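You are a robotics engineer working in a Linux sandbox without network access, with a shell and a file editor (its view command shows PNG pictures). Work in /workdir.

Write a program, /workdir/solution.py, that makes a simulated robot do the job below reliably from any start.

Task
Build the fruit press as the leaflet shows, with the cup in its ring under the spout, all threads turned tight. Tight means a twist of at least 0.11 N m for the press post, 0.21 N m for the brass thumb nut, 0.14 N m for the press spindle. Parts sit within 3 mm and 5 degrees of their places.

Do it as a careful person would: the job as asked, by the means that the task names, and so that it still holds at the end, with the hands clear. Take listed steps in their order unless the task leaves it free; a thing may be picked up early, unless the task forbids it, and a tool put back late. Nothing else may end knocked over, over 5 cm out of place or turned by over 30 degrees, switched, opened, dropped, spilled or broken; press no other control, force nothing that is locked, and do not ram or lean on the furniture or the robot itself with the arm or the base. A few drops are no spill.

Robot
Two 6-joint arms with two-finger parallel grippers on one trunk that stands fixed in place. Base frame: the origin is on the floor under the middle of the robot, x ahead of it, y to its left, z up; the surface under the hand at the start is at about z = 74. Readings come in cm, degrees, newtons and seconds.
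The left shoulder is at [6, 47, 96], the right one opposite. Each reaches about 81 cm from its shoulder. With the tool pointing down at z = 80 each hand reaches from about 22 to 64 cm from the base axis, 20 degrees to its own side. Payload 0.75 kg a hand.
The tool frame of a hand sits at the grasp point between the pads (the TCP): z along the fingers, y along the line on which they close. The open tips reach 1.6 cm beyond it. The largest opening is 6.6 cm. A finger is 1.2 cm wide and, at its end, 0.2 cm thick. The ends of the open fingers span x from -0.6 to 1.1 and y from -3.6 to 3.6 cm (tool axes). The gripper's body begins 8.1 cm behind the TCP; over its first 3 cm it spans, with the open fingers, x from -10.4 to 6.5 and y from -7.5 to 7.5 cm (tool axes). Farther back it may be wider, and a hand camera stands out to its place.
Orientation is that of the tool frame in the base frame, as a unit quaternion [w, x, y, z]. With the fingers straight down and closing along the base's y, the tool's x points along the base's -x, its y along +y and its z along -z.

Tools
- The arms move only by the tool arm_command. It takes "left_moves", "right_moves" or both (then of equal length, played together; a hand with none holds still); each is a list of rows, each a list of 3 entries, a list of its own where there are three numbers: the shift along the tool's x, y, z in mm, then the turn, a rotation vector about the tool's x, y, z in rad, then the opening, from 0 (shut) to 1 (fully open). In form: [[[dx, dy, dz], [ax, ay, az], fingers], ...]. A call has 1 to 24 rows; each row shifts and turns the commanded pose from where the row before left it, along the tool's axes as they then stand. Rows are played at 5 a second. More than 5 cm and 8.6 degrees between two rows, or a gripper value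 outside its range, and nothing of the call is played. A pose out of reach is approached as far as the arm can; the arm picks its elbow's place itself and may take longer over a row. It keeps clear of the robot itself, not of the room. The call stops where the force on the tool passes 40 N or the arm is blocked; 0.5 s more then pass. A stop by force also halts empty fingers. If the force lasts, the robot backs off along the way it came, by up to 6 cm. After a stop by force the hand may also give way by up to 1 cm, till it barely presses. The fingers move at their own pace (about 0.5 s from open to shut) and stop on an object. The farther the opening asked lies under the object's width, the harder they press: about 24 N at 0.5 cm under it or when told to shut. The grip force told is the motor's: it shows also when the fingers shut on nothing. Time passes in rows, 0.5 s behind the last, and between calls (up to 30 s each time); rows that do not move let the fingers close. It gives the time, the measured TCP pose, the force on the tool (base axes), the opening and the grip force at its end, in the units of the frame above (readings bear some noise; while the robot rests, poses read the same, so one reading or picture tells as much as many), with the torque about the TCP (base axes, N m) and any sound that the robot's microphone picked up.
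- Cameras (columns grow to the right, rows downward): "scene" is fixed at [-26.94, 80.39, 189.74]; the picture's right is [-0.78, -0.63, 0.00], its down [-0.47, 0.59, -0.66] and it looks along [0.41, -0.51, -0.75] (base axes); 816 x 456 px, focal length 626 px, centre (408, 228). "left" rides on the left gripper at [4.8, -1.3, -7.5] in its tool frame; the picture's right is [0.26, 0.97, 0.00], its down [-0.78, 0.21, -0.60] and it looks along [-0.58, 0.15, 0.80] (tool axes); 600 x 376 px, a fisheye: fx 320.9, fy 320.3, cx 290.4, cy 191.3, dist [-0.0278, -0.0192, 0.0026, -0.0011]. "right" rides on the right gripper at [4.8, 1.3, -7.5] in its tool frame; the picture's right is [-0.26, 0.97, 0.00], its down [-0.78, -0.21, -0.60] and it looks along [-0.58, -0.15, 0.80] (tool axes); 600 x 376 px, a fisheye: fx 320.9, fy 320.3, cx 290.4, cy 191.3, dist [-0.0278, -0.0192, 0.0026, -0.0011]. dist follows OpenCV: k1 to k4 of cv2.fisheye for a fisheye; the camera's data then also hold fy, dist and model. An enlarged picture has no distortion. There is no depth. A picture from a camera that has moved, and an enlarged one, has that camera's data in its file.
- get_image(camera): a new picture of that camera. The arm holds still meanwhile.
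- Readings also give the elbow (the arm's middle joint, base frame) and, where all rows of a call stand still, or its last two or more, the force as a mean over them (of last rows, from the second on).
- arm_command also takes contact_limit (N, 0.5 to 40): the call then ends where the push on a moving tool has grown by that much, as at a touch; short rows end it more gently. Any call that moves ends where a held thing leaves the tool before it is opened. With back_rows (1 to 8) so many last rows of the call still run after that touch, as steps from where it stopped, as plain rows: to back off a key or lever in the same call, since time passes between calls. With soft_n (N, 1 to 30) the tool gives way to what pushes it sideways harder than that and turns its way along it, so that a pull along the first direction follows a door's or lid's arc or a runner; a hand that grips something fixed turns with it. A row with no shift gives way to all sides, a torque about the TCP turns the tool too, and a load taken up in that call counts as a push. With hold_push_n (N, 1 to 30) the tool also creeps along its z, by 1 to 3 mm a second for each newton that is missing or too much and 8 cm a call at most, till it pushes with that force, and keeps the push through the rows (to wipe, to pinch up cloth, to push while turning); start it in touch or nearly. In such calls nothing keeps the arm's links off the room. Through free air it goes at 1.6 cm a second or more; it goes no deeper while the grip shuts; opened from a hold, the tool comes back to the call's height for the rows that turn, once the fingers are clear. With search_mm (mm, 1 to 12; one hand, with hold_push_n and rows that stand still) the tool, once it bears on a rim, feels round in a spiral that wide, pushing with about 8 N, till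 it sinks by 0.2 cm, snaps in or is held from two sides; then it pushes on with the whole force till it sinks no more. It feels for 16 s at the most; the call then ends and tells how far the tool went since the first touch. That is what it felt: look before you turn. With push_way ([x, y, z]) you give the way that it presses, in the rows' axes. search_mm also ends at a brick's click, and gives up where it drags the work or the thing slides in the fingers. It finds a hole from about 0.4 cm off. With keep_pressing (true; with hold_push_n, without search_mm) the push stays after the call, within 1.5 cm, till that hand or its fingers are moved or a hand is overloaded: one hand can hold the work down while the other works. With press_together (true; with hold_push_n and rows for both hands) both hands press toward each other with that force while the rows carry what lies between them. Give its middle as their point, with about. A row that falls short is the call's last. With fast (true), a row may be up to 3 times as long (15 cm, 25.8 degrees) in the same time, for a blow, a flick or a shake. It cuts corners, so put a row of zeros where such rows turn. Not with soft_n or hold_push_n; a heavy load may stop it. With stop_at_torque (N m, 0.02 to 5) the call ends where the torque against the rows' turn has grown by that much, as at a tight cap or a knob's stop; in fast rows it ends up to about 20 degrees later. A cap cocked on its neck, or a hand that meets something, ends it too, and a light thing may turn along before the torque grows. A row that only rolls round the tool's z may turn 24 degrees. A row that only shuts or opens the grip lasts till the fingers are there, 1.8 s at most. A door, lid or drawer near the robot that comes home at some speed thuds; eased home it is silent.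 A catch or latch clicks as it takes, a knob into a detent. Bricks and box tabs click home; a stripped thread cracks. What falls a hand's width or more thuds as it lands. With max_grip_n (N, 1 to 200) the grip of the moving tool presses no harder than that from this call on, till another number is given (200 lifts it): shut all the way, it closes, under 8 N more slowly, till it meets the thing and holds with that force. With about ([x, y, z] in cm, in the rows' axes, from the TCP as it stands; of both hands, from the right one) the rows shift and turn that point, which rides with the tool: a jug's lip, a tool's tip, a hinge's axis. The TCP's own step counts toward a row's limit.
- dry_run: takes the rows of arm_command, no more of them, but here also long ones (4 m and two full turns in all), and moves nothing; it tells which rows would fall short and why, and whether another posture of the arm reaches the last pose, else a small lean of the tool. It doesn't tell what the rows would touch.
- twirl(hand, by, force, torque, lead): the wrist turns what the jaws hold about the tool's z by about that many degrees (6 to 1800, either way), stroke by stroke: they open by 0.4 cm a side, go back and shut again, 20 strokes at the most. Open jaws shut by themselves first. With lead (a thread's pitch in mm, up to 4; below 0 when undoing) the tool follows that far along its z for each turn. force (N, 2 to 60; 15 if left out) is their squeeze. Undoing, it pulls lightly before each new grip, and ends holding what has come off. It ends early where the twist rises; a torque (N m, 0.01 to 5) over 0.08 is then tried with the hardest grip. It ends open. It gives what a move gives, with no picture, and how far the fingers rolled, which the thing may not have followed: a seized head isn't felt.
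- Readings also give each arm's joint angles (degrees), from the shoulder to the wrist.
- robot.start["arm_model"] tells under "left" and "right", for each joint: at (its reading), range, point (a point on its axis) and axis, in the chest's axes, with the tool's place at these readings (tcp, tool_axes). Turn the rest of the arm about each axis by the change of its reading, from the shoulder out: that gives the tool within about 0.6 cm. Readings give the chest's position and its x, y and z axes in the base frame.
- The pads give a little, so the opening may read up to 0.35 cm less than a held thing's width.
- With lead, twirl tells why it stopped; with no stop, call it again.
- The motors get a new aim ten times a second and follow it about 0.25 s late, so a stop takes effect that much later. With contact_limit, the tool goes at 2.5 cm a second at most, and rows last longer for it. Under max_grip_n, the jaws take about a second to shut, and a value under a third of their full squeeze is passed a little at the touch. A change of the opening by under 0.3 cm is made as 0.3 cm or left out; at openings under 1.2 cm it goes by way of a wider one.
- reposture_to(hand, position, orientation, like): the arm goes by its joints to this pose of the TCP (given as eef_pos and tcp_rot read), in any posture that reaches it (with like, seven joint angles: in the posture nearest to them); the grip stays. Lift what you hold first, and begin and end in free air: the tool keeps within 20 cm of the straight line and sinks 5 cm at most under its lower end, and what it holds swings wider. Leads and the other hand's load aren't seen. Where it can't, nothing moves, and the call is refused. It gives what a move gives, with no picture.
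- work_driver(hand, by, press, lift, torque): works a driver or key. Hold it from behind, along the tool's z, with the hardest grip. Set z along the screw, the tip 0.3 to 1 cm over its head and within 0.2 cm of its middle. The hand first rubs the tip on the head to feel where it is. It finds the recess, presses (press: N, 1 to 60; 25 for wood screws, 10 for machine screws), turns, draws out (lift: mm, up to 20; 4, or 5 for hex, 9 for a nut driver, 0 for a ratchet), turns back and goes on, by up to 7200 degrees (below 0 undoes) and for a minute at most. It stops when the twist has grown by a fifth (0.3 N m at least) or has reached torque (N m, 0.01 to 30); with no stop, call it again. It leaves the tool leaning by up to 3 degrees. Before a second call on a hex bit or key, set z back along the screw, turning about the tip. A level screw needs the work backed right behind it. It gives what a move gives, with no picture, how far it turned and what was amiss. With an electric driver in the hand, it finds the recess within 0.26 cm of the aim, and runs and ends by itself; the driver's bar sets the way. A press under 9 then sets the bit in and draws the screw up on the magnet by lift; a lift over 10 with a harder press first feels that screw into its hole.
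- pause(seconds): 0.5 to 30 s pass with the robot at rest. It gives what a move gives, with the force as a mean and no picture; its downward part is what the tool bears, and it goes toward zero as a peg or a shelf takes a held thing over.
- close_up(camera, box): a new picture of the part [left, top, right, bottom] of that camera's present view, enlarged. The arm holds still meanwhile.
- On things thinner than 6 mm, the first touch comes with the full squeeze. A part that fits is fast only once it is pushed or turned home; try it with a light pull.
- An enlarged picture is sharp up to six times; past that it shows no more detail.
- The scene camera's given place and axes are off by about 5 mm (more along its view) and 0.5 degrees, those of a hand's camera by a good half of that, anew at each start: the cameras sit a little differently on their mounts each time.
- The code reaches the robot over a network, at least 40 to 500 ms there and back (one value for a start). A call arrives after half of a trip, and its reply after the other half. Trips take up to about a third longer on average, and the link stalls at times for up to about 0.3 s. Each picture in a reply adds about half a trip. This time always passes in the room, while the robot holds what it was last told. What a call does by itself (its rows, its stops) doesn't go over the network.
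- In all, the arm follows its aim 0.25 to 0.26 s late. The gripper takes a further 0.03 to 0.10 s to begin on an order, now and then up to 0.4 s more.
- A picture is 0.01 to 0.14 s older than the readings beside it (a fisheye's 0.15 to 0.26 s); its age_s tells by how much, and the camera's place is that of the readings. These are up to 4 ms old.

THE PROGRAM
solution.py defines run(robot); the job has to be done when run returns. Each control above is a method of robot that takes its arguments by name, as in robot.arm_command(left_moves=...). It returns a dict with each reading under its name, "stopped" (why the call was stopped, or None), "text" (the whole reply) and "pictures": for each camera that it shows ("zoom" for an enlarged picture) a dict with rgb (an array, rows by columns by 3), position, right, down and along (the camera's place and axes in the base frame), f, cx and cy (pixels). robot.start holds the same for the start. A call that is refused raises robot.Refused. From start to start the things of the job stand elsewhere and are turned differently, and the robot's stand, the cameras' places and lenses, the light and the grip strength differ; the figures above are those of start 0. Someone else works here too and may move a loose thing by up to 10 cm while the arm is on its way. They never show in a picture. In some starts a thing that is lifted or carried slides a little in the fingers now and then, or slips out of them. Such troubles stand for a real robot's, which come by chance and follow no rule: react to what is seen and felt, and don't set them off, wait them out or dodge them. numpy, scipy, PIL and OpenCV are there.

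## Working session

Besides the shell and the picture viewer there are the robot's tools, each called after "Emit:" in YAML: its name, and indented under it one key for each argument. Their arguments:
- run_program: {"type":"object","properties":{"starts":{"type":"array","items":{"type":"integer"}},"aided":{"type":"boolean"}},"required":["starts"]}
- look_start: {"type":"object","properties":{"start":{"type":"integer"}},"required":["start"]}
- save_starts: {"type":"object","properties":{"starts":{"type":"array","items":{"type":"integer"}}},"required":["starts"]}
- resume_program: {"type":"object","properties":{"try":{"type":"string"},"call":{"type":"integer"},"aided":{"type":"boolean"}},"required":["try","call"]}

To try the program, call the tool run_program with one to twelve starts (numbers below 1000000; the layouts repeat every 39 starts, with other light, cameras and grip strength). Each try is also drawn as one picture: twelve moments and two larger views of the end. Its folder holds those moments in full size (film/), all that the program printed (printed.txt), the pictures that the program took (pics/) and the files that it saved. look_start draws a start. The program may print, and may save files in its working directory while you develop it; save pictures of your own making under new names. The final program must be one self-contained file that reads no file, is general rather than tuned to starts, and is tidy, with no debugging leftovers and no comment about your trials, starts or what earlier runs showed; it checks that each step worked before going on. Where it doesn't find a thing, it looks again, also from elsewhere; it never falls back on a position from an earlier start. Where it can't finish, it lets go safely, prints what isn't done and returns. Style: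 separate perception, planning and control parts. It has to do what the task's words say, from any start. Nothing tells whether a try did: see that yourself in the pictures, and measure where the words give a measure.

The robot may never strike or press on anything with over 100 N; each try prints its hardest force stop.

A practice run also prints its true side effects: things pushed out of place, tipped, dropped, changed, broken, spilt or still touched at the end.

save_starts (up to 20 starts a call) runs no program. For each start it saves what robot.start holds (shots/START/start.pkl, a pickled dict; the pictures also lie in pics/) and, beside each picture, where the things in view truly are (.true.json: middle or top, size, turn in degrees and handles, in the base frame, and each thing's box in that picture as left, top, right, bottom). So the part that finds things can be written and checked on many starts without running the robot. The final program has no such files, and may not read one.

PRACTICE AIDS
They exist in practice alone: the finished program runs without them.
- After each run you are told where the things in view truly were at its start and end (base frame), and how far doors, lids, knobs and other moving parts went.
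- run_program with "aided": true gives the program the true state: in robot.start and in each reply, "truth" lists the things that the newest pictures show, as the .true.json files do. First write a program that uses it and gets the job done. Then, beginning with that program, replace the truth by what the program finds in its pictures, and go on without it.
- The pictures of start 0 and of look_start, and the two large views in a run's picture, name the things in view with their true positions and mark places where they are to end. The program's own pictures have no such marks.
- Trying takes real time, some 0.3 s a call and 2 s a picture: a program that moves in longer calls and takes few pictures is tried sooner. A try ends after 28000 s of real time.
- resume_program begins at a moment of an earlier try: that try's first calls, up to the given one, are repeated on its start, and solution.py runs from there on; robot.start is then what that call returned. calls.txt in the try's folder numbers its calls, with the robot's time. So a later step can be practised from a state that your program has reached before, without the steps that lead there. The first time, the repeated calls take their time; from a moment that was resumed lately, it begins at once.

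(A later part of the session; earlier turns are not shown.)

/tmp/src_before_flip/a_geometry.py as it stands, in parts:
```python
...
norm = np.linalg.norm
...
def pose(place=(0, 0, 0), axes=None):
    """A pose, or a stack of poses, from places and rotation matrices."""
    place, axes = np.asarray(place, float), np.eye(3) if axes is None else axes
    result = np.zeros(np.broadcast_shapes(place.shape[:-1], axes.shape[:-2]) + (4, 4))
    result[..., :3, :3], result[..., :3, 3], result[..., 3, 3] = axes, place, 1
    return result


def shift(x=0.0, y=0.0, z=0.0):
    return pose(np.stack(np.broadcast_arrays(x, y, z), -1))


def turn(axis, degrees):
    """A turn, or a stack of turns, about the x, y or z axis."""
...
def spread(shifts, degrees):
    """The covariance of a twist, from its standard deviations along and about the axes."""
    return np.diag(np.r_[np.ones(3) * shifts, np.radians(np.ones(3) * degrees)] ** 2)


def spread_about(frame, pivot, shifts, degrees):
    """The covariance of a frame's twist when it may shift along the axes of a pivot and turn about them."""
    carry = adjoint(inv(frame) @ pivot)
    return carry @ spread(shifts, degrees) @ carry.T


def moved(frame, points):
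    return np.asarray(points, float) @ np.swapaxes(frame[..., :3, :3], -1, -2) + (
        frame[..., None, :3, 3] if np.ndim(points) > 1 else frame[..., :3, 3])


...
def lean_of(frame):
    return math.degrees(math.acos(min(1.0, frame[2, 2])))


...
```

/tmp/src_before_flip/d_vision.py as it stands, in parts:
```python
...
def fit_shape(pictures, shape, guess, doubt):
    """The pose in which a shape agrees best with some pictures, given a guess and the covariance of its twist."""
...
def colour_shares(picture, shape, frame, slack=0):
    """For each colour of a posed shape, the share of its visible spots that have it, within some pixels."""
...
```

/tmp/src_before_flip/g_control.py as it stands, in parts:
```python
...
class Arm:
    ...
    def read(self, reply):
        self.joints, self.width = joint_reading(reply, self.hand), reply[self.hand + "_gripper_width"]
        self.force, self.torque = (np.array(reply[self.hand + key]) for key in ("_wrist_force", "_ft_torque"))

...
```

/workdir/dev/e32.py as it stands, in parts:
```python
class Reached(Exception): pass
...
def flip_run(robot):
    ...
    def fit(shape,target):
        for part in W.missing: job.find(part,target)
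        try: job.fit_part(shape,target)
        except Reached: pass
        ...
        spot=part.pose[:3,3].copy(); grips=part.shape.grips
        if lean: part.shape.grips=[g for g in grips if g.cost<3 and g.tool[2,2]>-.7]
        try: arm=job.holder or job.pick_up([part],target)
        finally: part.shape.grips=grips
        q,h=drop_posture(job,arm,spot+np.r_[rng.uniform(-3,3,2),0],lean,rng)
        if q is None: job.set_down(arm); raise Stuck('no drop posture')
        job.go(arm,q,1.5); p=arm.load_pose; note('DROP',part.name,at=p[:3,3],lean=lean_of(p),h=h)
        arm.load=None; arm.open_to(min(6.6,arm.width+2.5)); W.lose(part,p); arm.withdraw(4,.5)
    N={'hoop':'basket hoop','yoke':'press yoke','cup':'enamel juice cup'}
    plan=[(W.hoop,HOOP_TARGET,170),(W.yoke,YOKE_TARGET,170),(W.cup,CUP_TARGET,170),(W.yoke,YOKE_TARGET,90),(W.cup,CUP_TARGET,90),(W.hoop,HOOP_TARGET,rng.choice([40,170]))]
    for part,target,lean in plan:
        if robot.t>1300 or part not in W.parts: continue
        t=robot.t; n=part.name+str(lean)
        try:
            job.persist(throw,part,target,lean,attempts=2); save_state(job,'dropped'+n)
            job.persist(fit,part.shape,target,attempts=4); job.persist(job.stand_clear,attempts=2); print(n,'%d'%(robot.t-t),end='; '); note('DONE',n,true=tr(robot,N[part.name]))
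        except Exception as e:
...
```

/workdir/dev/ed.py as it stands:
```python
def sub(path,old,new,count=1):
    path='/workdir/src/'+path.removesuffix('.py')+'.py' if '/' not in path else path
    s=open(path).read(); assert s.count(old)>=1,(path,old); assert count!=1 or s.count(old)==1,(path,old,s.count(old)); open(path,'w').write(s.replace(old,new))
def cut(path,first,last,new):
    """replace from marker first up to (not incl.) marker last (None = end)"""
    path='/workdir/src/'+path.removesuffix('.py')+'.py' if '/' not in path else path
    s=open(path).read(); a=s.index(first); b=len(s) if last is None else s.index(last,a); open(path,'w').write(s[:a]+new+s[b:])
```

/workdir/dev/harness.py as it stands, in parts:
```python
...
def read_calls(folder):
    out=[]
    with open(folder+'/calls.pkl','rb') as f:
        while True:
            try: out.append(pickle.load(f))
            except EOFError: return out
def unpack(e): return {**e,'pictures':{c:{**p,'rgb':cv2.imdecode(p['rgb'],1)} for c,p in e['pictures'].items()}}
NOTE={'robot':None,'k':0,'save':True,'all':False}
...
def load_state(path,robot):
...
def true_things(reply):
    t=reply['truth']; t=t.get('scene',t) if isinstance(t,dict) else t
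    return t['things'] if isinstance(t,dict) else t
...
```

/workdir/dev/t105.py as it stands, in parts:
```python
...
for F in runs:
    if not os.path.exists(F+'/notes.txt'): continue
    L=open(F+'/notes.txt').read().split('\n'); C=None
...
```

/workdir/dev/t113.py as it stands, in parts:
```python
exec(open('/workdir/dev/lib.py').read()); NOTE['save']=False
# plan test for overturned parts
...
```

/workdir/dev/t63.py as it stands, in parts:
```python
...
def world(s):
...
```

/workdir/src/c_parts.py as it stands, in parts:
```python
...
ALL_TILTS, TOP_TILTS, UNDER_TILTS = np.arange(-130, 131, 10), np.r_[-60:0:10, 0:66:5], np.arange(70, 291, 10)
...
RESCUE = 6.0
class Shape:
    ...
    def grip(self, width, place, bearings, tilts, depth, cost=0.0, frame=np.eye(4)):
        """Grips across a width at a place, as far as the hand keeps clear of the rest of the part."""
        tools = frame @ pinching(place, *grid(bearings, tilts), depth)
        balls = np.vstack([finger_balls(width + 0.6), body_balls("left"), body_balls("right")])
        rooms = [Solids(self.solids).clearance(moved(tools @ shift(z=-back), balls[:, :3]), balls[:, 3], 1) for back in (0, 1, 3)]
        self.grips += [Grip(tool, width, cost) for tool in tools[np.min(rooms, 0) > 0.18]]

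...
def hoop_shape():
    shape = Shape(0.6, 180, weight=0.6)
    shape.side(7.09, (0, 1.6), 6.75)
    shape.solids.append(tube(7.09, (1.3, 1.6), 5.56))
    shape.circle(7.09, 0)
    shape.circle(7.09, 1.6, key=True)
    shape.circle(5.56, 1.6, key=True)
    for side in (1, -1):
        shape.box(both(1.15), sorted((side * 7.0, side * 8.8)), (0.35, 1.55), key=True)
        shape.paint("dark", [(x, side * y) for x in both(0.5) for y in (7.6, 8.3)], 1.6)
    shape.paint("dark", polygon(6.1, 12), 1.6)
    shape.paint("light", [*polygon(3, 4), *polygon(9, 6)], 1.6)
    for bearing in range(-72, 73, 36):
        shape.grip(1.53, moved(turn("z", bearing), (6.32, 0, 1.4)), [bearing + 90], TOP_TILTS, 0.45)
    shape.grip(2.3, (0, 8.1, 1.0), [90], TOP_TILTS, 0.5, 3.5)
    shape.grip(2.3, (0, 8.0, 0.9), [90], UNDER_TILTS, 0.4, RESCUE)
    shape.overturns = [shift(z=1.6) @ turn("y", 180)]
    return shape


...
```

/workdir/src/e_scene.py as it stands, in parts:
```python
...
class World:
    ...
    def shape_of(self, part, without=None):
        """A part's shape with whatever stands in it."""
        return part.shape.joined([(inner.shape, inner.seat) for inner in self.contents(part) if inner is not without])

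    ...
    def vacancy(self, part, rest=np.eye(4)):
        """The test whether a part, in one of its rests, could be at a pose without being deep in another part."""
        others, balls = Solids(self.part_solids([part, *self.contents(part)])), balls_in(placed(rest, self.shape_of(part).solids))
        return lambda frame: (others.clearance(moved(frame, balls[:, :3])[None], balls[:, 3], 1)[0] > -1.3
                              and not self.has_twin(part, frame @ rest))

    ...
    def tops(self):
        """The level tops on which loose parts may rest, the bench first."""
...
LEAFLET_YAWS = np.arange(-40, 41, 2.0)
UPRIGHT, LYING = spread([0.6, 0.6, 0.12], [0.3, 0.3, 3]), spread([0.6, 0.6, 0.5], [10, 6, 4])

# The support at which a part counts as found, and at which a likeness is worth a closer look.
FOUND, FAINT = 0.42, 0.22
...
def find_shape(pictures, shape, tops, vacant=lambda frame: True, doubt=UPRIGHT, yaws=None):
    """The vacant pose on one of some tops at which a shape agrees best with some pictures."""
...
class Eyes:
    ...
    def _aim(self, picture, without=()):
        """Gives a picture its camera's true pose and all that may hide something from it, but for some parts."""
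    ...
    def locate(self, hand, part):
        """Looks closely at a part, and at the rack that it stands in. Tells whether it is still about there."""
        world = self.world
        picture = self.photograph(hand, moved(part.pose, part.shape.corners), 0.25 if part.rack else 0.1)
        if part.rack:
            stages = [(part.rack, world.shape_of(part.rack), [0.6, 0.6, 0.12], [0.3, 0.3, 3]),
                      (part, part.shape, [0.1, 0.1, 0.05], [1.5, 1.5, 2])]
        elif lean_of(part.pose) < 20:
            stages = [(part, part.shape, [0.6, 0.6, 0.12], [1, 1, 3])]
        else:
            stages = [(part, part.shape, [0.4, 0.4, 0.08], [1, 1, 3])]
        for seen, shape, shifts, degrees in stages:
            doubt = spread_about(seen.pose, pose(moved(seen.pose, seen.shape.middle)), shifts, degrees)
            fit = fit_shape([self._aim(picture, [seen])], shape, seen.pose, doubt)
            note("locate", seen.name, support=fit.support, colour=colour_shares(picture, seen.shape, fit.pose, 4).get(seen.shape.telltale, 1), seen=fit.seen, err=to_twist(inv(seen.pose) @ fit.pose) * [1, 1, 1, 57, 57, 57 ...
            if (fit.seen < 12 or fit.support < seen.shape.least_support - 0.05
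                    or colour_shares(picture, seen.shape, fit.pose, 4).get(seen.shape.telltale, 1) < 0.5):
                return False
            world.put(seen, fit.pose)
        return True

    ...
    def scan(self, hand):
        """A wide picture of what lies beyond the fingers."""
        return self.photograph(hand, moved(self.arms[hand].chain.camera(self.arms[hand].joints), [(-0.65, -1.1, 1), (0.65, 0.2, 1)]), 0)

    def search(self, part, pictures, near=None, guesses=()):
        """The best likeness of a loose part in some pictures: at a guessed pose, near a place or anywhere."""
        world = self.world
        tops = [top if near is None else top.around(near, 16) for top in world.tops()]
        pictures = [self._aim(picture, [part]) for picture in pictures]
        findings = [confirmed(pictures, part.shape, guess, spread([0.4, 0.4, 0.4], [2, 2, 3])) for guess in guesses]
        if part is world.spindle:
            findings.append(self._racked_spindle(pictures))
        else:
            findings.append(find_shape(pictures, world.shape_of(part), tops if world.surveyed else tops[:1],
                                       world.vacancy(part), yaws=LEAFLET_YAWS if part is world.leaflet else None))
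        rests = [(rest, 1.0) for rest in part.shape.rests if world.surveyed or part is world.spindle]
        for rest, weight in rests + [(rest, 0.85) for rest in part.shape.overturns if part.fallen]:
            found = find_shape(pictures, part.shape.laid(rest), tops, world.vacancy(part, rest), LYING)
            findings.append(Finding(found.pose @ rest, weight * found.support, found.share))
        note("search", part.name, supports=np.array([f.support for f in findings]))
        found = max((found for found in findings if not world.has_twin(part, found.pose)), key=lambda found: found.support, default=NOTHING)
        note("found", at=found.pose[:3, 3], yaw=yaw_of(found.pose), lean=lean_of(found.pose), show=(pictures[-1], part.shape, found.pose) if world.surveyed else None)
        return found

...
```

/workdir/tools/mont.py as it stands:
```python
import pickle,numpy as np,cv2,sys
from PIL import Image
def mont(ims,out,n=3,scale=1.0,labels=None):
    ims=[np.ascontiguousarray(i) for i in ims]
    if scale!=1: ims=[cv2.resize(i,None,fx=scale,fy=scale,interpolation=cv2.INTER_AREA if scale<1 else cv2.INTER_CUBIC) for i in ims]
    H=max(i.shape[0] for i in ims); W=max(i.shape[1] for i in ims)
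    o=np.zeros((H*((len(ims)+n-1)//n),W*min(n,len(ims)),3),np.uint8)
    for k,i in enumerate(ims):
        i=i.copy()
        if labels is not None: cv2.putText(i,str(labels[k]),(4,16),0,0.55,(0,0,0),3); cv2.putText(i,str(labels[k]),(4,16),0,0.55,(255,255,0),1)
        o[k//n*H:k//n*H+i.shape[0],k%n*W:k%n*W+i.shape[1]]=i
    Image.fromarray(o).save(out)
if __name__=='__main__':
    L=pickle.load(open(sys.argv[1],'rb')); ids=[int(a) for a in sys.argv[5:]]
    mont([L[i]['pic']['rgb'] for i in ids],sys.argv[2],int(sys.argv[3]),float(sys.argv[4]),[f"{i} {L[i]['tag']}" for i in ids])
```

```bash
cd /workdir; cp -r /tmp/src_before_flip dev/src_before_flip; cat > dev/t114.py <<'E'
exec(open('/workdir/dev/lib.py').read())
import re
N={'hoop':'basket hoop','yoke':'press yoke','cup':'enamel juice cup'}
for F in sorted(glob.glob('/workdir/runs/%s_start*'%sys.argv[1])):
    L=open(F+'/notes.txt').read().split('\n'); C=read_calls(F); cur=None
    def tru(n,name):
        for k in range(n-1,max(0,n-8),-1):
            if 'truth' in C[k][2]:
                o=[o for o in true_things(C[k][2]) if o['name']==N[name]]
                if o: return '%s t%d'%(np.round(o[0]['centre']).astype(int).tolist(),o[0]['tilt'])
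    out=''
    for l in L:
        m=re.match(r'\[(\d+)\] (\w+) ?(\w*)',l)
        if not m: continue
        n=int(m[1])
        if m[2]=='DROP': cur=m[3]; out='%s %d %s:'%(F[-3:],n,cur); k=0
        elif cur is None: continue
        elif m[2]=='search' and k<2: k+=1; out+=' S'+re.search(r'\[[^\]]*\]$',l.strip())[0].replace('0.','.')+(' true '+str(tru(n,cur)) if k==1 else '')
        elif m[2]=='found' and k<2: out+=' lean'+l.split('lean=')[1].split('.')[0]; k+=0
        elif m[2]=='measure' and k<2 and 'M' not in out[-16:-4]: out+=' M'+re.search(r'support=0(\S+)',l)[1]
        elif m[2]=='locate' and k<2: out+=' L'+re.search(r'support=0(\S+)',l)[1]
        elif m[2] in('DONE','FAIL'): print(out,m[2]); cur=None
E
python dev/t114.py 044
```

```text
127 81 hoop: S[.05 .04 .43 .36] true [44, -12, 77] t17 lean0 M.75 M.75 L.69 DONE
127 138 yoke: S[.05 .06 .8  .52 .53] true [26, -27, 75] t0 lean0 M.82 M.82 L.88 DONE
127 209 cup: S[.22 .39 .38 .46 .62] true [55, 62, 77] t88 lean88 M.40 M.40 S[.73 .38 .37 .4  .63] DONE
127 264 yoke: S[.05 .06 .19 .5  .52] true [27, -22, 81] t18 lean108 M.44 M.44 S[.1  .05 .23 .49 .43] FAIL
127 323 cup: S[.04 .03 .56 .62 .51] true [37, 31, 76] t15 lean167 M.62 M.62 L.45 L.36 S[.53 .51 .61 .43] DONE
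156 79 hoop: S[.04 .03 .48 .34] true [45, -26, 75] t0 lean0 M.80 M.80 L.87 DONE
156 127 yoke: S[.04 .06 .82 .64 .3 ] true [29, -25, 75] t0 lean0 M.81 M.81 L.89 DONE
156 202 cup: S[.03 .01 .32 .35 .43] true [20, 43, 77] t88 lean85 M.32 M.32 S[.46 .32 .32 .53] DONE
156 286 yoke: S[.36 .01 .23 .52 .54] true [30, -12, 81] t85 lean65 M.57 M.57 L.24 S[.05 .05 .13 .68 .54] FAIL
156 352 cup: S[.36 .27 .71 .6  .41] true [46, -20, 76] t0 lean0 M.67 M.67 L.78 DONE
156 395 hoop: S[.09 .54 .67 .41] true [46, -23, 75] t0 lean0 M.70 M.70 L.64 DONE
161 113 hoop: S[.04 .03 .27 .39] true [51, -24, 77] t161 lean168 S[.04 .03 .27 .38] FAIL
161 264 yoke: S[.1  .02 .07 .02 .07] true [4, -27, 2] t90 lean154 S[.08 .02 .07 .03 .07] FAIL
161 401 cup: S[.06 .06 .24 .29 .42] true [41, 44, 77] t88 lean92 M.03 M.03 S[.03 .09 .27 .33 .41] FAIL
162 77 hoop: S[.06 .02 .65 .47] true [65, -12, 75] t0 lean0 M.63 M.63 L.77 DONE
162 126 yoke: S[.08 .02 .84 .63 .53] true [40, -24, 78] t0 lean0 M.83 M.83 L.77 DONE
162 181 cup: S[.2  .14 .72 .64 .33] true [55, 43, 76] t0 lean0 M.65 M.65 L.73 DONE
162 224 yoke: S[.03 .04 .   .   .11] true [-18, -40, 1] t180 lean103 S[.04 .04 .   .   .1 ] FAIL
162 362 cup: S[.08 .   .48 .55 .55] true [40, 26, 77] t25 lean160 M.46 M.46 L.44 S[.28 .57 .59 .4 ] FAIL
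162 475 hoop: S[.08 .05 .31 .44] true [50, -32, 76] t170 lean171 M.49 M.49 L.32 S[.47 .36 .47] FAIL
166 78 hoop: S[.05 .06 .59 .46] true [60, -16, 75] t0 lean0 M.70 M.70 L.69 DONE
166 136 yoke: S[.05 .03 .81 .57 .49] true [36, -18, 78] t0 lean0 M.69 M.69 L.87 DONE
166 213 cup: S[.14 .12 .34 .4  .58] true [52, 64, 77] t88 lean87 M.54 M.54 L.39 S[.71 .12 .32 .33 .6 ] DONE
166 273 yoke: S[.02 .04 .08 .   .1 ] true [-27, -36, 1] t0 lean79 S[.02 .04 .08 .   .1 ] FAIL
166 411 cup: S[.03 .01 .51 .55 .4 ] true [40, 30, 76] t23 lean169 M.49 M.49 L.33 S[.55 .63 .65 .29] FAIL
168 78 hoop: S[.05 .05 .67 .53] true [57, -17, 75] t0 lean0 M.69 M.69 L.71 DONE
168 120 yoke: S[.06 .05 .   .   .  ] true [-21, -26, 1] t0 lean147 S[.05 .05 .   .   .  ] FAIL
168 258 cup: S[.18 .12 .79 .62 .44] true [33, 44, 76] t0 lean0 M.62 M.62 L.86 DONE
168 296 cup: S[.05 .03 .14 .14 .6  .63 .53] true [28, 13, 76] t19 lean160 M.48 M.48 L.34 S[.63 .13 .13 .64 .6  .41] DONE
168 351 hoop: S[.07 .08 .64 .5 ] true [55, -12, 75] t0 lean0 M.65 M.65 L.70 DONE
173 79 hoop: S[.05 .04 .52 .53] true [69, -5, 76] t5 lean175 M.51 M.51 L.51 FAIL
173 215 yoke: S[.09 .07 .09 .39 .37] true [38, -9, 81] t146 lean171 S[.09 .07 .06 .35 .42] FAIL
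175 82 hoop: S[.06 .12 .62 .53] true [58, -25, 76] t5 lean0 M.60 M.60 L.80 DONE
175 130 yoke: S[.04 .03 .19 .71 .33] true [32, -49, 75] t180 lean177 M.70 M.70 L.88 S[.21 .03 .15 .79 .53] FAIL
175 195 cup: S[.1  .05 .41 .6  .5 ] true [31, 38, 76] t180 lean177 M.65 M.65 L.49 DONE
175 252 cup: S[.17 .31 .81 .62 .48] true [38, -27, 76] t0 lean0 M.64 M.64 L.80 DONE
175 293 hoop: S[.08 .05 .45 .47] true [63, -22, 76] t174 lean176 M.49 M.49 L.48 S[.34 .43 .53] FAIL
178 89 yoke: S[.04 .02 .17 .63 .43] true [48, -37, 78] t180 lean179 M.78 M.78 L.88 S[.18 .02 .17 .77 .55] FAIL
178 152 cup: S[.2  .03 .59 .58 .38] true [54, 26, 76] t0 lean0 M.56 M.56 L.39 S[.65 .53 .62 .35] DONE
178 209 cup: S[.07 .06 .21 .23 .42] true [30, 20, 2] t0 lean80 S[.07 .07 .2  .23 .39] FAIL
180 82 hoop: S[.05 .02 .41 .52] true [65, -8, 76] t174 lean174 M.60 M.60 L.61 FAIL
180 193 yoke: S[.04 .05 .12 .64 .32] true [44, -22, 75] t180 lean175 M.71 M.71 FAIL
180 229 cup: S[.1  .02 .73 .61 .62] true [86, 41, 76] t0 lean0 M.50 M.50 FAIL
182 84 yoke: S[.06 .04 .31 .53 .67] true [35, -14, 76] t90 lean91 M.85 M.85 L.81 DONE
182 141 cup: S[.11 .02 .24 .21 .52] true [6, 26, 3] t88 lean97 M.25 M.25 S[.44 .22 .24 .5 ] FAIL
192 78 hoop: S[.1  .02 .6  .42] true [53, -21, 75] t0 lean0 M.74 M.74 L.68 DONE
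192 121 cup: S[.18 .22 .51 .57 .47] true [30, 38, 77] t36 lean153 M.42 M.42 S[.67 .19 .5  .5  .41] FAIL
192 167 hoop: S[.08 .03 .57 .45] true [50, -24, 75] t0 lean0 M.73 M.73 L.70 DONE
```

```bash
cd /workdir; for s in 173 180; do grep -v "side view\|anchor\| press " runs/044_start$s/notes.txt | awk '/DROP hoop/{f=1} f{print}' | head -24 | cut -c1-150 | sed 's/   */ /g'; echo; done
```

```text
[79] DROP hoop at=[ 63.32 -15.74 90.79] lean=150.67 h=16
[85] search hoop supports=[0.05 0.04 0.52 0.53]
[85] found at=[68.69 -5.36 75.83] yaw=-38.17 lean=175.25
[89] measure hoop right support=0.51 seen=355 err=[-0.03 0.05 -0.33 1.92 -1.15 -0.46]
[89] measure hoop right support=0.51 seen=355 err=[-0.03 0.05 -0.33 1.92 -1.15 -0.46]
[89] measure hoop right support=0.51 seen=355 err=[ 0. 0. -0. 0.04 -0.01 0.4 ]
[89] measure hoop right support=0.51 seen=355 err=[ 0. 0. -0. 0.04 -0.01 0.4 ]
[89] pick hoop right cost=9.98 gap=0.55 width=2.30 at=[0. 8.13 0.75] tilt=40.51
[91] locate hoop support=0.51 colour=1 seen=110 err=[-0.09 0.16 -0.09 0.19 0.38 0.5 ]
[93] approach 0 off=0.08 miss=[-0.07 0. -0.04] force=[-6.6 -2. 1.9]
[94] closed hoop width=2.35 wanted=2.30 error=[0.06 0.06 0. 0.12 0.27 0.15] grip=33.30
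[95] lifted rise=[-0.07 -0.13 2.32] force=[ 5.6 2.4 -5.6]
[95] seat hoop cost=inf seat=0
[95] hand over hoop cost=0.21 at=[ 6.32 -0.08 1.53]
[98] measure hoop right support=0.83 seen=41 err=[-0.05 -0.83 -0.75 -5.57 -1.12 -0.83]
[101] measure hoop left support=0.20 seen=159 err=[-0.37 -0.02 -0.34 -0.23 -0.52 -1.81]
[106] hand over hoop cost=0.01 at=[ 6.32 -0.11 1.5 ]
[108] measure hoop right support=0.78 seen=33 err=[-0.32 -0.05 -0.03 -0.06 2.42 -0.21]
[111] measure hoop left support=0.40 seen=167 err=[-0.35 0.06 1.05 -2.34 -0.58 -2.15]
[116] trouble there is no place to set the hoop down 
[116] seat hoop cost=inf seat=0
[116] hand over hoop cost=0.23 at=[ 6.32 -0.09 1.52]
[118] measure hoop right support=0.80 seen=42 err=[ 0.28 -0.09 0.02 0.05 -2.07 0.07]
[121] measure hoop left support=0.39 seen=130 err=[ -0.85 -0.34 2.53 -13.64 -5.87 -1.95]

[82] DROP hoop at=[ 59.59 -17.68 90.6 ] lean=137.68 h=16
[89] search hoop supports=[0.05 0.02 0.41 0.52]
[89] found at=[65.89 -7.19 75.2 ] yaw=159.82 lean=174.06
[93] measure hoop right support=0.60 seen=309 err=[ 0.25 0.14 -0.81 2.72 2.1 1.4 ]
[93] measure hoop right support=0.60 seen=309 err=[ 0.25 0.14 -0.81 2.72 2.1 1.4 ]
[93] measure hoop right support=0.60 seen=310 err=[ 0. -0. 0. -0.01 -0.05 -0.12]
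[93] measure hoop right support=0.60 seen=310 err=[ 0. -0. 0. -0.01 -0.05 -0.12]
[93] pick hoop right cost=12.04 gap=0.55 width=2.30 at=[0. 8.13 0.75] tilt=43.24
[96] locate hoop support=0.61 colour=1 seen=95 err=[ 0.09 0. -0.14 -0.82 1.73 -0.15]
[98] approach 0 off=0.40 miss=[ 0.3 -0.22 0.16] force=[-6.5 -2.3 3.4]
[99] approach 1 off=0.19 miss=[0.05 0.06 0.18] force=[-7.2 -3.6 4.5]
[100] closed hoop width=2.35 wanted=2.30 error=[-0.17 -0.02 -0.08 -0. -0.26 -0.19] grip=26.60
[101] lifted rise=[-0.12 0.11 2.4 ] force=[ 7.4 2.8 -4.7]
[101] seat hoop cost=inf seat=0
[101] hand over hoop cost=0.21 at=[ 6.32 -0.08 1.53]
[103] measure hoop right support=0.70 seen=36 err=[-0.15 -0.98 -1.33 -5.16 -0.88 -0.63]
[106] measure hoop left support=0.22 seen=156 err=[ 0.73 0.35 0.43 -0.02 0.5 1.33]
[111] hand over hoop cost=0.01 at=[ 5.05 -3.81 1.5 ]
[113] measure hoop right support=0.71 seen=34 err=[ 0.17 -0.39 0.18 -0.51 4.11 2.9 ]
[116] measure hoop left support=0.38 seen=186 err=[ 0.52 -0.2 0.42 -0.18 -0.62 3. ]
[121] trouble there is no place to set the hoop down 
[121] seat hoop cost=inf seat=0
[121] hand over hoop cost=0.23 at=[-2.02 -5.99 1.53]
[123] measure hoop right support=0.29 seen=21 err=[ 0. -0.04 -0.78 1.88 0.3 0.01]
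```

```bash
cd /workdir; python - <<'E'
import cv2,numpy as np,glob
def g(s,p): return cv2.resize(cv2.imread(sorted(glob.glob(f'runs/044_start{s}/show/{p}*'))[0]),(400,400))
ims=[g(180,'0093_measure'),g(180,'0103_measure'),g(180,'0106_measure'),g(180,'0116_measure'),g(173,'0089_measure'),g(175,'0*_measure_cup'),g(166,'042*_measure_cup'),g(192,'013*_measure_cup')]
cv2.imwrite('/tmp/m.png',np.vstack([np.hstack(ims[:4]),np.hstack(ims[4:])]))
E
```

```text
(no output)
```

View /tmp/m.png

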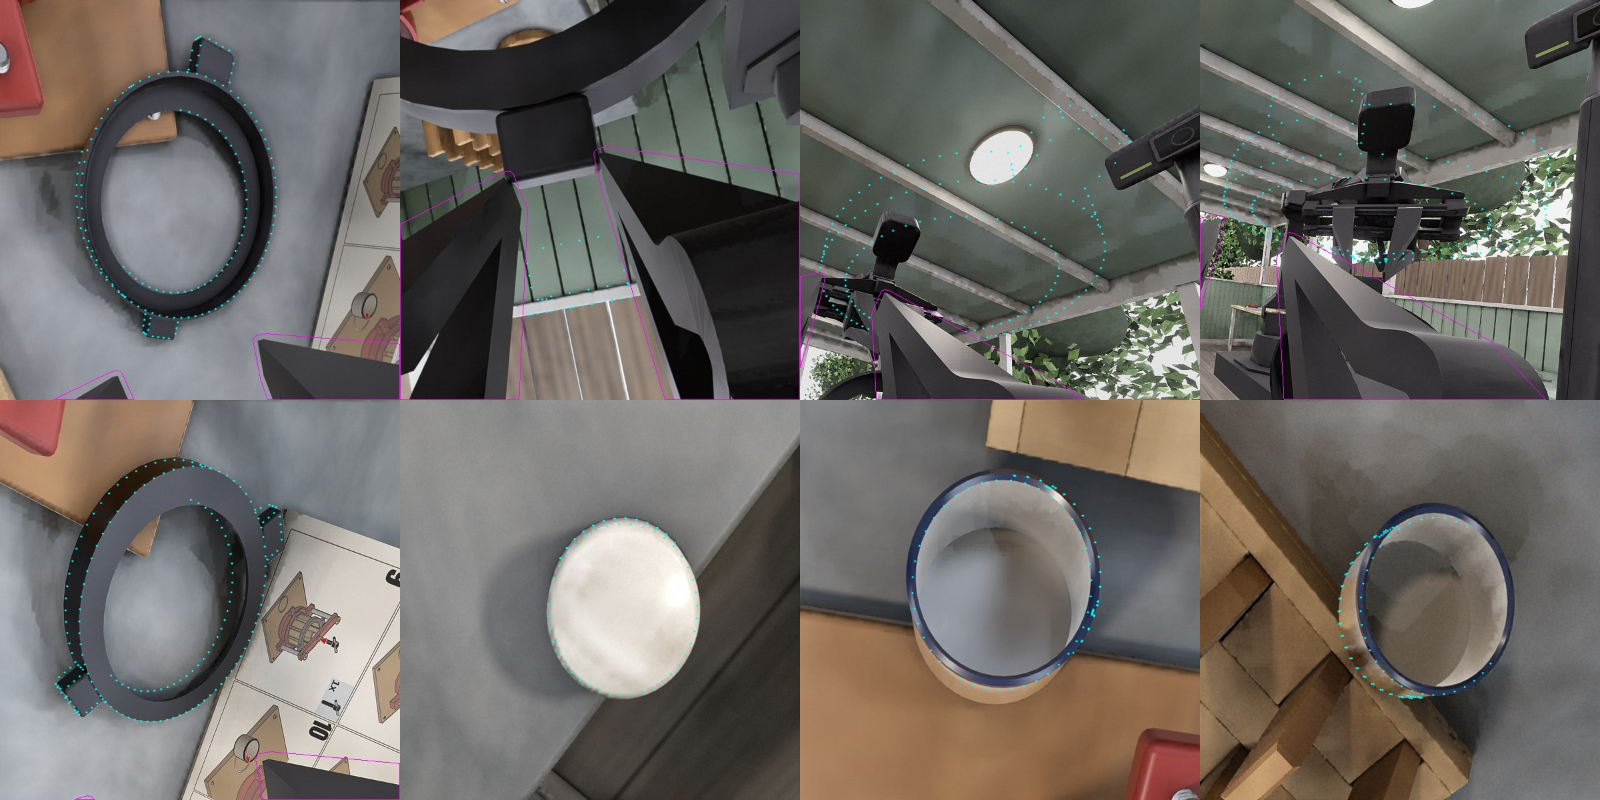

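```bash
cd /workdir; export OMP_NUM_THREADS=1 OPENBLAS_NUM_THREADS=1; cat > /tmp/e.py <<'E'
exec(open('/workdir/dev/ed.py').read())
sub('c_parts','''    shape.grip(2.3, (0, 8.0, 0.9), [90], UNDER_TILTS, 0.4, RESCUE)
    shape.overturns = [shift(z=1.6) @ turn("y", 180)]
''','')
sub('e_scene','''            findings.append(find_shape(pictures, world.shape_of(part), tops if world.surveyed else tops[:1],
                                       world.vacancy(part), yaws=LEAFLET_YAWS if part is world.leaflet else None))
''','''            findings += [find_shape(pictures, world.shape_of(part), tops if world.surveyed else tops[:1], world.vacancy(part), doubt,
                                    LEAFLET_YAWS if part is world.leaflet else None) for doubt in (UPRIGHT, LEANING)[:1 + part.fallen]]
''')
sub('e_scene','''UPRIGHT, LYING = spread([0.6, 0.6, 0.12], [0.3, 0.3, 3]), spread([0.6, 0.6, 0.5], [10, 6, 4])
''','''UPRIGHT, LYING = spread([0.6, 0.6, 0.12], [0.3, 0.3, 3]), spread([0.6, 0.6, 0.5], [10, 6, 4])
LEANING = spread([0.8, 0.8, 0.5], [11, 11, 4])
''')
sub('e_scene','''            if (fit.seen < 12 or fit.support < seen.shape.least_support - 0.05
                    or colour_shares(picture, seen.shape, fit.pose, 4).get(seen.shape.telltale, 1) < 0.5):
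''','''            telltale = colour_shares(picture, seen.shape, fit.pose, 4).get(seen.shape.telltale, 1) if lean_of(fit.pose) < 45 else 1
            if fit.seen < 12 or fit.support < seen.shape.least_support - 0.05 or telltale < 0.5:
''')
E
python /tmp/e.py; cat > dev/t115.py <<'E'
exec(open('/workdir/dev/lib.py').read()); NOTE['save']=False
import re
N={'hoop':'basket hoop','yoke':'press yoke','cup':'enamel juice cup'}
def pics_between(job,log,a,b):
    out=[]
    for i in range(a-3,b):
        name,kw,e=log[i]
        if 'left_joint angles' in e: last=e
        if name=='close_up' and i>=a:
            for arm in job.arms.values(): arm.read(last)
            class R:
                def close_up(s,**k): return unpack(e)
            job.eyes.robot=R(); out.append(job.eyes.scan(kw['camera']))
    return out
def cases(runs):
  for F in runs:
    log=read_calls(F); L=open(F+'/notes.txt').read().split('\n')
    for path in sorted(glob.glob(F+'/state/*dropped*')):
        n=int(os.path.basename(path).split('_')[0]); name=re.search('dropped([a-z]+)',path)[1]
        s=[int(l[1:].split(']')[0]) for l in L if '] search '+name in l and int(l[1:].split(']')[0])>n]
        if not s: continue
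        job=load_state(path,None); part=getattr(job.world,name); t=None
        for k in range(s[0]-1,n-1,-1):
            o=[o for o in true_things(log[k][2]) if o['name']==N[name]] if 'truth' in log[k][2] else []
            if o: t=o[0]; break
        if t is None or t['centre'][2]<70: continue
        m=[int(l[1:].split(']')[0]) for l in L if '] measure '+name in l and s[0]<int(l[1:].split(']')[0])<s[0]+9]
        yield F[-3:]+'/%d'%n,job,part,t,pics_between(job,log,n,s[0]),pics_between(job,log,s[0],m[0]) if m else []
if __name__=='__main__' and len(sys.argv)>1:
  def note(*w,**k):
    global S
    if w[0]=='search': S=k['supports']
  for tag,job,part,t,far,near in cases(sorted(glob.glob('/workdir/runs/044_start*'))[int(sys.argv[1])::2]):
    f=job.eyes.search(part,far,moved(part.last_seen,part.shape.middle)); fr=f.pose; mid=moved(fr,part.shape.middle); fit=None
    out='%s %s t%d %s lean %d err %.1f'%(tag,part.name,t['tilt'],S.round(2),lean_of(fr),norm(mid-t['centre']))
    if near:
        near=[job.eyes._aim(p,[part]) for p in near]
        for s,d in ((.7,7),(.3,4)): fit=fit_shape(near,part.shape,fr,spread_about(fr,pose(mid),s,d)); fr=fit.pose
        out+=' -> %.2f lean %d err %s'%(fit.support,lean_of(fr),(moved(fr,part.shape.middle)-t['centre']).round(1))
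    print(out,flush=True)
E
(timeout 560 python dev/t115.py 0 > /tmp/a0 2>&1 &  timeout 560 python dev/t115.py 1 > /tmp/a1 2>&1; wait); cat /tmp/a0 /tmp/a1 | sort -k2,2 -k1,1 | cut -c1-150
```

```text
127/211 cup t88 [0.38 0.44 0.46 0.62] lean 88 err 0.4 -> 0.42 lean 88 err [0.2 0.2 0.7]
127/325 cup t15 [0.56 0.76 0.62 0.51] lean 15 err 0.5 -> 0.60 lean 15 err [0.2 0.1 0.2]
156/204 cup t88 [0.32 0.36 0.35 0.43] lean 85 err 0.3 -> 0.36 lean 92 err [-0.  -0.4  0.1]
156/354 cup t0 [0.71 0.71 0.6  0.41] lean 0 err 0.4 -> 0.67 lean 2 err [-0.1 -0.3  0.2]
161/403 cup t88 [0.24 0.31 0.29 0.42] lean 92 err 1.1 -> 0.04 lean 86 err [ 1.  -1.  -0.5]
162/183 cup t0 [0.72 0.73 0.64 0.33] lean 1 err 1.2 -> 0.64 lean 2 err [ 0.7 -0.6  0.3]
162/364 cup t25 [0.48 0.7  0.55 0.55] lean 23 err 1.1 -> 0.54 lean 23 err [ 0.5 -0.3 -0. ]
166/215 cup t88 [0.34 0.35 0.4  0.58] lean 87 err 0.3 -> 0.54 lean 88 err [0.2 0.2 0.6]
166/413 cup t23 [0.51 0.77 0.55 0.4 ] lean 21 err 0.3 -> 0.64 lean 22 err [0.1 0.2 0.3]
168/260 cup t0 [0.79 0.79 0.62 0.44] lean 0 err 1.2 -> 0.62 lean 1 err [-1.1  0.2  0.2]
168/298 cup t19 [0.6  0.85 0.63 0.53] lean 18 err 1.0 -> 0.56 lean 18 err [-0.8 -0.   0.2]
175/197 cup t180 [0.41 0.54 0.6  0.5 ] lean 177 err 0.7 -> 0.64 lean 177 err [-0.1 -0.1  0.3]
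175/254 cup t0 [0.81 0.83 0.62 0.48] lean 2 err 0.7 -> 0.62 lean 1 err [-0.3 -0.2  0.2]
178/154 cup t0 [0.59 0.64 0.58 0.38] lean 1 err 0.5 -> 0.50 lean 1 err [-0.1  0.   0.2]
180/231 cup t0 [0.73 0.75 0.61 0.62] lean 0 err 1.4 -> 0.50 lean 1 err [-0.5  1.1  0.3]
192/123 cup t36 [0.51 0.67 0.57 0.47] lean 24 err 1.1 -> 0.55 lean 35 err [-0.2  0.   0.1]
127/83 hoop t17 [0.43 0.52] lean 16 err 0.7 -> 0.74 lean 17 err [ 0.4  0.2 -0.2]
156/397 hoop t0 [0.67 0.67] lean 0 err 0.3 -> 0.70 lean 0 err [-0.1 -0.2 -0.2]
156/81 hoop t0 [0.48 0.59] lean 22 err 3.1 -> 0.26 lean 28 err [-0.4  0.8  3. ]
161/115 hoop t161 [0.27 0.29] lean 8 err 0.2 -> 0.27 lean 13 err [ 0.1  0.1 -0.6]
162/477 hoop t170 [0.31 0.44] lean 13 err 1.1 -> 0.36 lean 13 err [-0.2 -0.6 -0.2]
162/79 hoop t0 [0.65 0.66] lean 0 err 0.7 -> 0.63 lean 0 err [ 0.1 -0.7 -0.1]
166/80 hoop t0 [0.59 0.6 ] lean 3 err 0.4 -> 0.71 lean 0 err [ 0.4  0.3 -0.1]
168/353 hoop t0 [0.64 0.67] lean 1 err 0.6 -> 0.66 lean 1 err [-0.4  0.2 -0.1]
168/80 hoop t0 [0.67 0.67] lean 0 err 0.5 -> 0.69 lean 1 err [-0.5  0.2 -0.1]
173/81 hoop t5 [0.52 0.7 ] lean 4 err 0.2 -> 0.71 lean 5 err [-0.   0.1 -0.1]
175/295 hoop t174 [0.45 0.5 ] lean 3 err 0.7 -> 0.39 lean 6 err [-0.4 -0.4 -0. ]
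175/84 hoop t5 [0.62 0.76] lean 5 err 0.5 -> 0.60 lean 5 err [-0.3 -0.2 -0.2]
180/84 hoop t174 [0.41 0.49] lean 4 err 1.1 -> 0.47 lean 4 err [ 0.2  0.7 -0.4]
192/169 hoop t0 [0.57 0.58] lean 3 err 0.2 -> 0.73 lean 0 err [-0.1 -0.  -0.1]
192/80 hoop t0 [0.6  0.61] lean 0 err 0.2 -> 0.73 lean 1 err [-0.1 -0.  -0.1]
127/140 yoke t0 [0.8  0.82 0.52 0.53] lean 1 err 0.5 -> 0.82 lean 1 err [ 0.5  0.1 -0.1]
127/266 yoke t18 [0.19 0.27 0.5  0.52] lean 108 err 6.4 -> 0.28 lean 94 err [-2.4 -0.2 -5.6]
156/129 yoke t0 [0.82 0.86 0.64 0.3 ] lean 1 err 0.2 -> 0.81 lean 0 err [-0.  -0.1 -0.1]
156/288 yoke t85 [0.23 0.24 0.52 0.54] lean 65 err 2.7 -> 0.67 lean 76 err [-0.   0.2  0.4]
162/128 yoke t0 [0.84 0.86 0.63 0.53] lean 0 err 0.4 -> 0.83 lean 0 err [-0.2 -0.4 -0.1]
166/138 yoke t0 [0.81 0.85 0.57 0.49] lean 1 err 0.4 -> 0.70 lean 4 err [ 0.4  0.1 -0.1]
173/217 yoke t146 [0.09 0.2  0.39 0.37] lean 171 err 5.9 -> 0.26 lean 176 err [-0.8  2.5 -5.1]
175/132 yoke t180 [0.19 0.21 0.71 0.33] lean 177 err 0.6 -> 0.70 lean 179 err [-0.5 -0.2 -0.1]
178/91 yoke t180 [0.17 0.16 0.63 0.43] lean 179 err 0.3 -> 0.78 lean 179 err [-0.3  0.   0.1]
180/195 yoke t180 [0.12 0.18 0.64 0.32] lean 175 err 0.5 -> 0.71 lean 179 err [ 0.2  0.5 -0. ]
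182/86 yoke t90 [0.31 0.28 0.53 0.67] lean 91 err 0.5 -> 0.84 lean 90 err [ 0.  -0.6 -0.1]
```

```bash
cd /workdir; grep -h "pick hoop" runs/0{35,36,37,38,39,40,41,42,43}_*/notes.txt | grep -o "width=[0-9.]*" | sort | uniq -c; grep "pick hoop.*width=2.30" runs/0{35,36,37,38,39,40,41,42,43}_*/notes.txt | cut -c1-140; grep -h "hand over hoop" runs/04[0-3]_*/notes.txt | grep -o "at=.*" | awk '{print}' | tr -s ' ' | sort | uniq -c | sort -rn | head; echo; grep -n "note(\|dump_case\|self.pictures\|robot.last\|tr(" src/*.py | cut -c1-110; cat dev/lint.py
```

```text
     77 width=1.53
      4 at=[-2.02 -5.99 1.53]
      2 at=[-5.14 -3.68 1.54]
      2 at=[-5.11 3.71 1.55]
      1 at=[-2. 5.99 1.54]
      1 at=[-2. -5.99 1.54]
      1 at=[-1.98 -6. 1.55]

src/e_scene.py:241:        note("scene", support=fit.support, err=to_twist(inv(press) @ fit.pose))
src/e_scene.py:267:        note("press", hand, off=off, support=fit.support, seen=fit.seen, err=to_twist(inv(c
src/e_scene.py:279:        note("anchor", hand, support=fit.support, seen=fit.seen, err=to_twist(inv(world.pre
src/e_scene.py:295:            note("measure", part.name, picture.hand, support=fit.support, seen=fit.seen, er
src/e_scene.py:321:            note("locate", seen.name, support=fit.support, colour=colour_shares(picture, se
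src/e_scene.py:354:        note("search", part.name, supports=np.array([f.support for f in findings]))
src/e_scene.py:356:        note("found", at=found.pose[:3, 3], yaw=yaw_of(found.pose), lean=lean_of(found.pose
src/f_planning.py:135:    note("side view", merit=merits.max(), stay=best[merits.argmax()] == 0, sight=sights[
src/g_control.py:135:                note("fell short")
src/g_control.py:218:            note("approach", attempt, off=off, miss=(moved(self.tool, points) - moved(goa
src/h_job.py:160:            self.pictures = pictures
src/h_job.py:206:        note("closed", part.name, width=arm.width, wanted=grip.width, error=error * [1, 1, 1,
src/h_job.py:227:            note("lifted", rise=(arm.tool - start)[:3, 3], force=arm.force)
src/h_job.py:240:        note("pick", part.name, hand, cost=cost, gap=gap, width=grip.width, at=moved(grip.too
src/h_job.py:264:        note("hand over", part.name, cost=met[0], at=moved(grip.tool, (PAD_MIDDLE, 0, 1)))
src/h_job.py:284:        note("set down", part.name, at=(inv(self.world.press) @ spot)[:3, 3])
src/h_job.py:296:        note("seat", target.name, cost=costs.min(), seat=seat)
src/h_job.py:332:        note("on stud", off=to_twist(off)[:3], lean=lean_of(off))
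src/h_job.py:360:                note("pushed", goal=goal - floor, lag=lag, at=to_twist(inv(press @ seat) @ ar
src/h_job.py:368:            note("led in", at=to_twist(inv(press @ seat) @ arm.load_pose) * [1, 1, 1, 57, 57,
src/h_job.py:379:        note("slid", at=to_twist(inv(self.world.press @ seat) @ arm.load_pose) * [1, 1, 1, 57
src/h_job.py:392:                note("placed", part.name, off=to_twist(inv(world.press @ part.seat) @ seen) *
src/h_job.py:437:        note("stroke", turned=bearings[0] - bearings[reached], width=arm.width, twist=np.arra
src/h_job.py:458:        note("sweep", sweep.hand, tilt=sweep.tilt, span=np.ptp(sweep.bearings))
src/h_job.py:502:            note("lean", force=force, F=-arm.force @ way, need=needed, went=slide @ way, slid
src/h_job.py:518:            note("push", angle=int(reached), lag=goal - reached, up=(arm.tool - crank.tools(f
src/h_job.py:535:        note("crank", crank)
src/h_job.py:600:                note("trouble", trouble)
import sys,symtable,builtins,ast
src=open(sys.argv[1]).read(); top=symtable.symtable(src,'s','exec')
known={s.get_name() for s in top.get_symbols() if s.is_assigned() or s.is_imported() or s.is_namespace()}|set(dir(builtins))
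used=set()
def walk(t):
    for s in t.get_symbols():
        if s.is_referenced() and (s.is_global() or t is top):
            used.add(s.get_name())
            if s.get_name() not in known: print('undefined',s.get_name(),'in',t.get_name(),t.get_lineno())
        if len(sys.argv)>2 and t.get_type()=='function' and s.is_local() and not s.is_referenced() and s.get_name() not in('_','self','.0') and not any(s.get_name() in [x.get_name() for x in c.get_symbols() if x.is_free()] for c in t.get_children()): print('unused local',s.get_name(),'in',t.get_name(),t.get_lineno())
    for c in t.get_children(): walk(c)
walk(top)
if len(sys.argv)>2:
    print('unused globals',sorted(known-used-set(dir(builtins))))
    tree=ast.parse(src); attrs={n.attr for n in ast.walk(tree) if isinstance(n,ast.Attribute) and isinstance(n.ctx,ast.Load)}
    print('unused methods',[c.name+'.'+f.name for c in tree.body if isinstance(c,ast.ClassDef) for f in c.body if isinstance(f,ast.FunctionDef) and f.name not in attrs and not f.name.startswith('__')])
    print('unused attrs',sorted({n.attr for n in ast.walk(tree) if isinstance(n,ast.Attribute) and isinstance(n.ctx,ast.Store)}-attrs))
```

```bash
cd /workdir; sed -n 125,240p src/g_control.py; sed -n 1,32p src/a_geometry.py
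```

```text
            moves, ends = zip(*rows[first:first + 24])
            reply = self.robot.arm_command(**{self.hand + "_moves": list(moves)}, **options)
            self.sent, self.sent_opening = ends[-1], self.opening
            fell_short = "out of reach" in reply["text"]
            if reply.get("stopped") or fell_short:
                self.sent, self.in_step = tool_reading(reply, self.hand), False
            self._take(reply)
            if self.stopped:
                return
            if fell_short:
                note("fell short")
                self.get_in_step()
                return

    @property
    def _command(self):
        command = DRAWN[self.hand].joints_for(self.sent)
        return self.joints if np.isnan(command).any() else self.joints + wrapped(command - self.joints)

    def _commands(self, postures):
        """The commands that bring the joints to each posture in turn."""
        commands, reached = [self._command], self.joints.copy()
        for goal in postures:
            going = np.abs(goal - reached) > 0.15 * self.JUMP
            self.rising[going], reached[going] = (goal > reached)[going], goal[going]
            commands.append(np.where(going, reached + self._trail(reached)[self.rising, range(6)], commands[-1]))
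        return np.array(commands[1:])

    def _learn(self, before):
        """Takes note of how far the joints trail after a move through free air."""
        surprise = self._command - self.joints - self._trail(self.joints)[self.rising, range(6)]
        slid = (2 * self.rising - 1) * (self.joints - before) > 0.8 * self.JUMP
        self.extra_trail[self.rising, range(6)] += 0.1 * surprise.clip(-1, 1) * slid

    def follow(self, path, pace=1.0, free=True, **options):
        """Runs along a joint path, starting and ending gently. Tells whether it got to the end."""
        pieces = 1 + int(np.abs(np.diff(path, axis=0)).max() / 6)
        path = resampled(path, np.arange(len(path)), np.linspace(0, len(path) - 1, (len(path) - 1) * pieces + 1))
        far, turned = gap_between(*(self.chain.tool(part) for part in (path[:-1], path[1:])))
        run = np.r_[0, np.cumsum(np.max([far / 3.2, turned / 6.2, np.abs(np.diff(path, axis=0)).max(1) / 9], 0))] / pace
        legs = max(1, math.ceil(run[-1] / 19))
        ramp = np.ones(1)
        while ramp.sum() < run[-1] / legs:
            ramp = np.minimum(1, 0.3 * np.minimum(np.arange(len(ramp) + 1), np.arange(len(ramp), -1, -1)) + 0.3)
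        for leg in range(legs):
            marks = (leg + np.cumsum(ramp) / ramp.sum()) * run[-1] / legs
            before = self.joints
            self._play(self._commands(resampled(path, run, marks)), **options)
            if self.stopped:
                return False
            if free and self.in_step:
                self._learn(before)
        return True

    def _postures(self, tools):
        postures = self.chain.joints_for(tools)
        if not joint_room(postures).min() > -4 or np.abs(np.diff([self.joints, *postures], axis=0)).max() > 90:
            raise Stuck(f"the way is out of the {self.hand} arm's reach")
        return postures

    def trace(self, tools, pace=0.4, free=True, **options):
        """Takes the tool through a series of poses."""
        return self.follow(np.vstack([self.joints, self._postures(tools)]), pace, free, **options)

    def line(self, goal, pace=0.4, free=True, **options):
        far, turned = gap_between(self.tool, goal)
        return self.trace(between(self.tool, goal, np.linspace(0, 1, 2 + int(far + turned / 3))[1:]), pace, free, **options)

    def venture(self, tools, pace, free=True):
        """Takes the tool through a series of poses, as far as the joints allow."""
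        path = np.vstack([self.joints, self.chain.joints_for(tools)])
        able = (joint_room(path) > min(0, joint_room(self.joints) - 0.5)) & (np.abs(path - self.joints).max(1) < 120)
        able = np.minimum.accumulate(able)
        if able.sum() > 1:
            self.follow(path[able], pace, free)

    def withdraw(self, distance, pace):
        """Draws the hand back along its fingers."""
        self.venture(self.tool @ shift(z=-np.linspace(0, distance, 11)[1:]), pace)

    def approach(self, goal, back, points, within, tries=6, loose=(0, 0, 0), sunk=np.inf):
        """Slides the tool to a goal from a shift back, till points that ride with it land within some distance of
        their places, not counting a loose direction, or have sunk so far against it. Tells how far off they are.

        A sticking joint cannot creep, so each correction takes a new run-up."""
        loose, aim = np.array(loose, float), goal
        for attempt in range(tries):
            shares = [1, 1, 0.65, 0.3, 0] if attempt else [1, 0.65, 0.3, 0]
            self._play(self._commands(self._postures(pose(np.outer(shares, back)) @ aim)))
            short = loose @ (self.tool - goal)[:3, 3]
            landed = pose(-short * loose) @ self.tool
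            misses = moved(landed, points) - moved(goal, points)
            off = norm(misses - np.outer(misses @ loose, loose), axis=1).max()
            note("approach", attempt, off=off, miss=(moved(self.tool, points) - moved(goal, points)).mean(0), force=self.force)
            if off < within or -short > sunk or self.stopped or attempt == tries - 1:
                break
            aim = aim @ from_twist(0.55 * to_twist(inv(landed) @ goal))
        self.bias = inv(goal) @ aim
        return off

    def relax(self):
        """Takes the push off whatever the tool leans on, leaving the joints where they are."""
        self._play((self.joints + self._trail(self.joints).mean(0))[None])

    def push(self, point, force, posture):
        """From a posture, leans on something with a point of the tool, with about some force, by bending the soft joints."""
        places = moved(self.chain.tool(posture + np.degrees(0.001) * np.eye(7, 6, -1)), point)
        torques, trail = (places[1:] - places[0]) @ force / 0.001, self._trail(posture)
        command = posture + trail.mean(0) + np.ptp(trail, axis=0) / 2 * np.tanh(torques / JOINT_STIFFNESS / 0.3)
        self._play(np.linspace(self._command, command + torques / PUSH_STIFFNESS, 5)[1:])

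    def open_to(self, opening, **options):
        self.opening, self.sent_opening = opening, None
        self._play(np.zeros((0, 6)), **options)


"""Builds the fruit press of the leaflet with two soft, roughly calibrated arms.

Lengths are in cm and joint angles in degrees. A pose is a 4 x 4 matrix; a twist is a shift and a rotation vector.
"""
import functools
import itertools
import math
from collections import namedtuple

import cv2
import numpy as np

# ======================================================================================================================
# Geometry
# ======================================================================================================================

inv = np.linalg.inv
norm = np.linalg.norm
UP = np.array([0.0, 0.0, 1.0])


def pose(place=(0, 0, 0), axes=None):
    """A pose, or a stack of poses, from places and rotation matrices."""
    place, axes = np.asarray(place, float), np.eye(3) if axes is None else axes
    result = np.zeros(np.broadcast_shapes(place.shape[:-1], axes.shape[:-2]) + (4, 4))
    result[..., :3, :3], result[..., :3, 3], result[..., 3, 3] = axes, place, 1
    return result


def shift(x=0.0, y=0.0, z=0.0):
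    return pose(np.stack(np.broadcast_arrays(x, y, z), -1))
```

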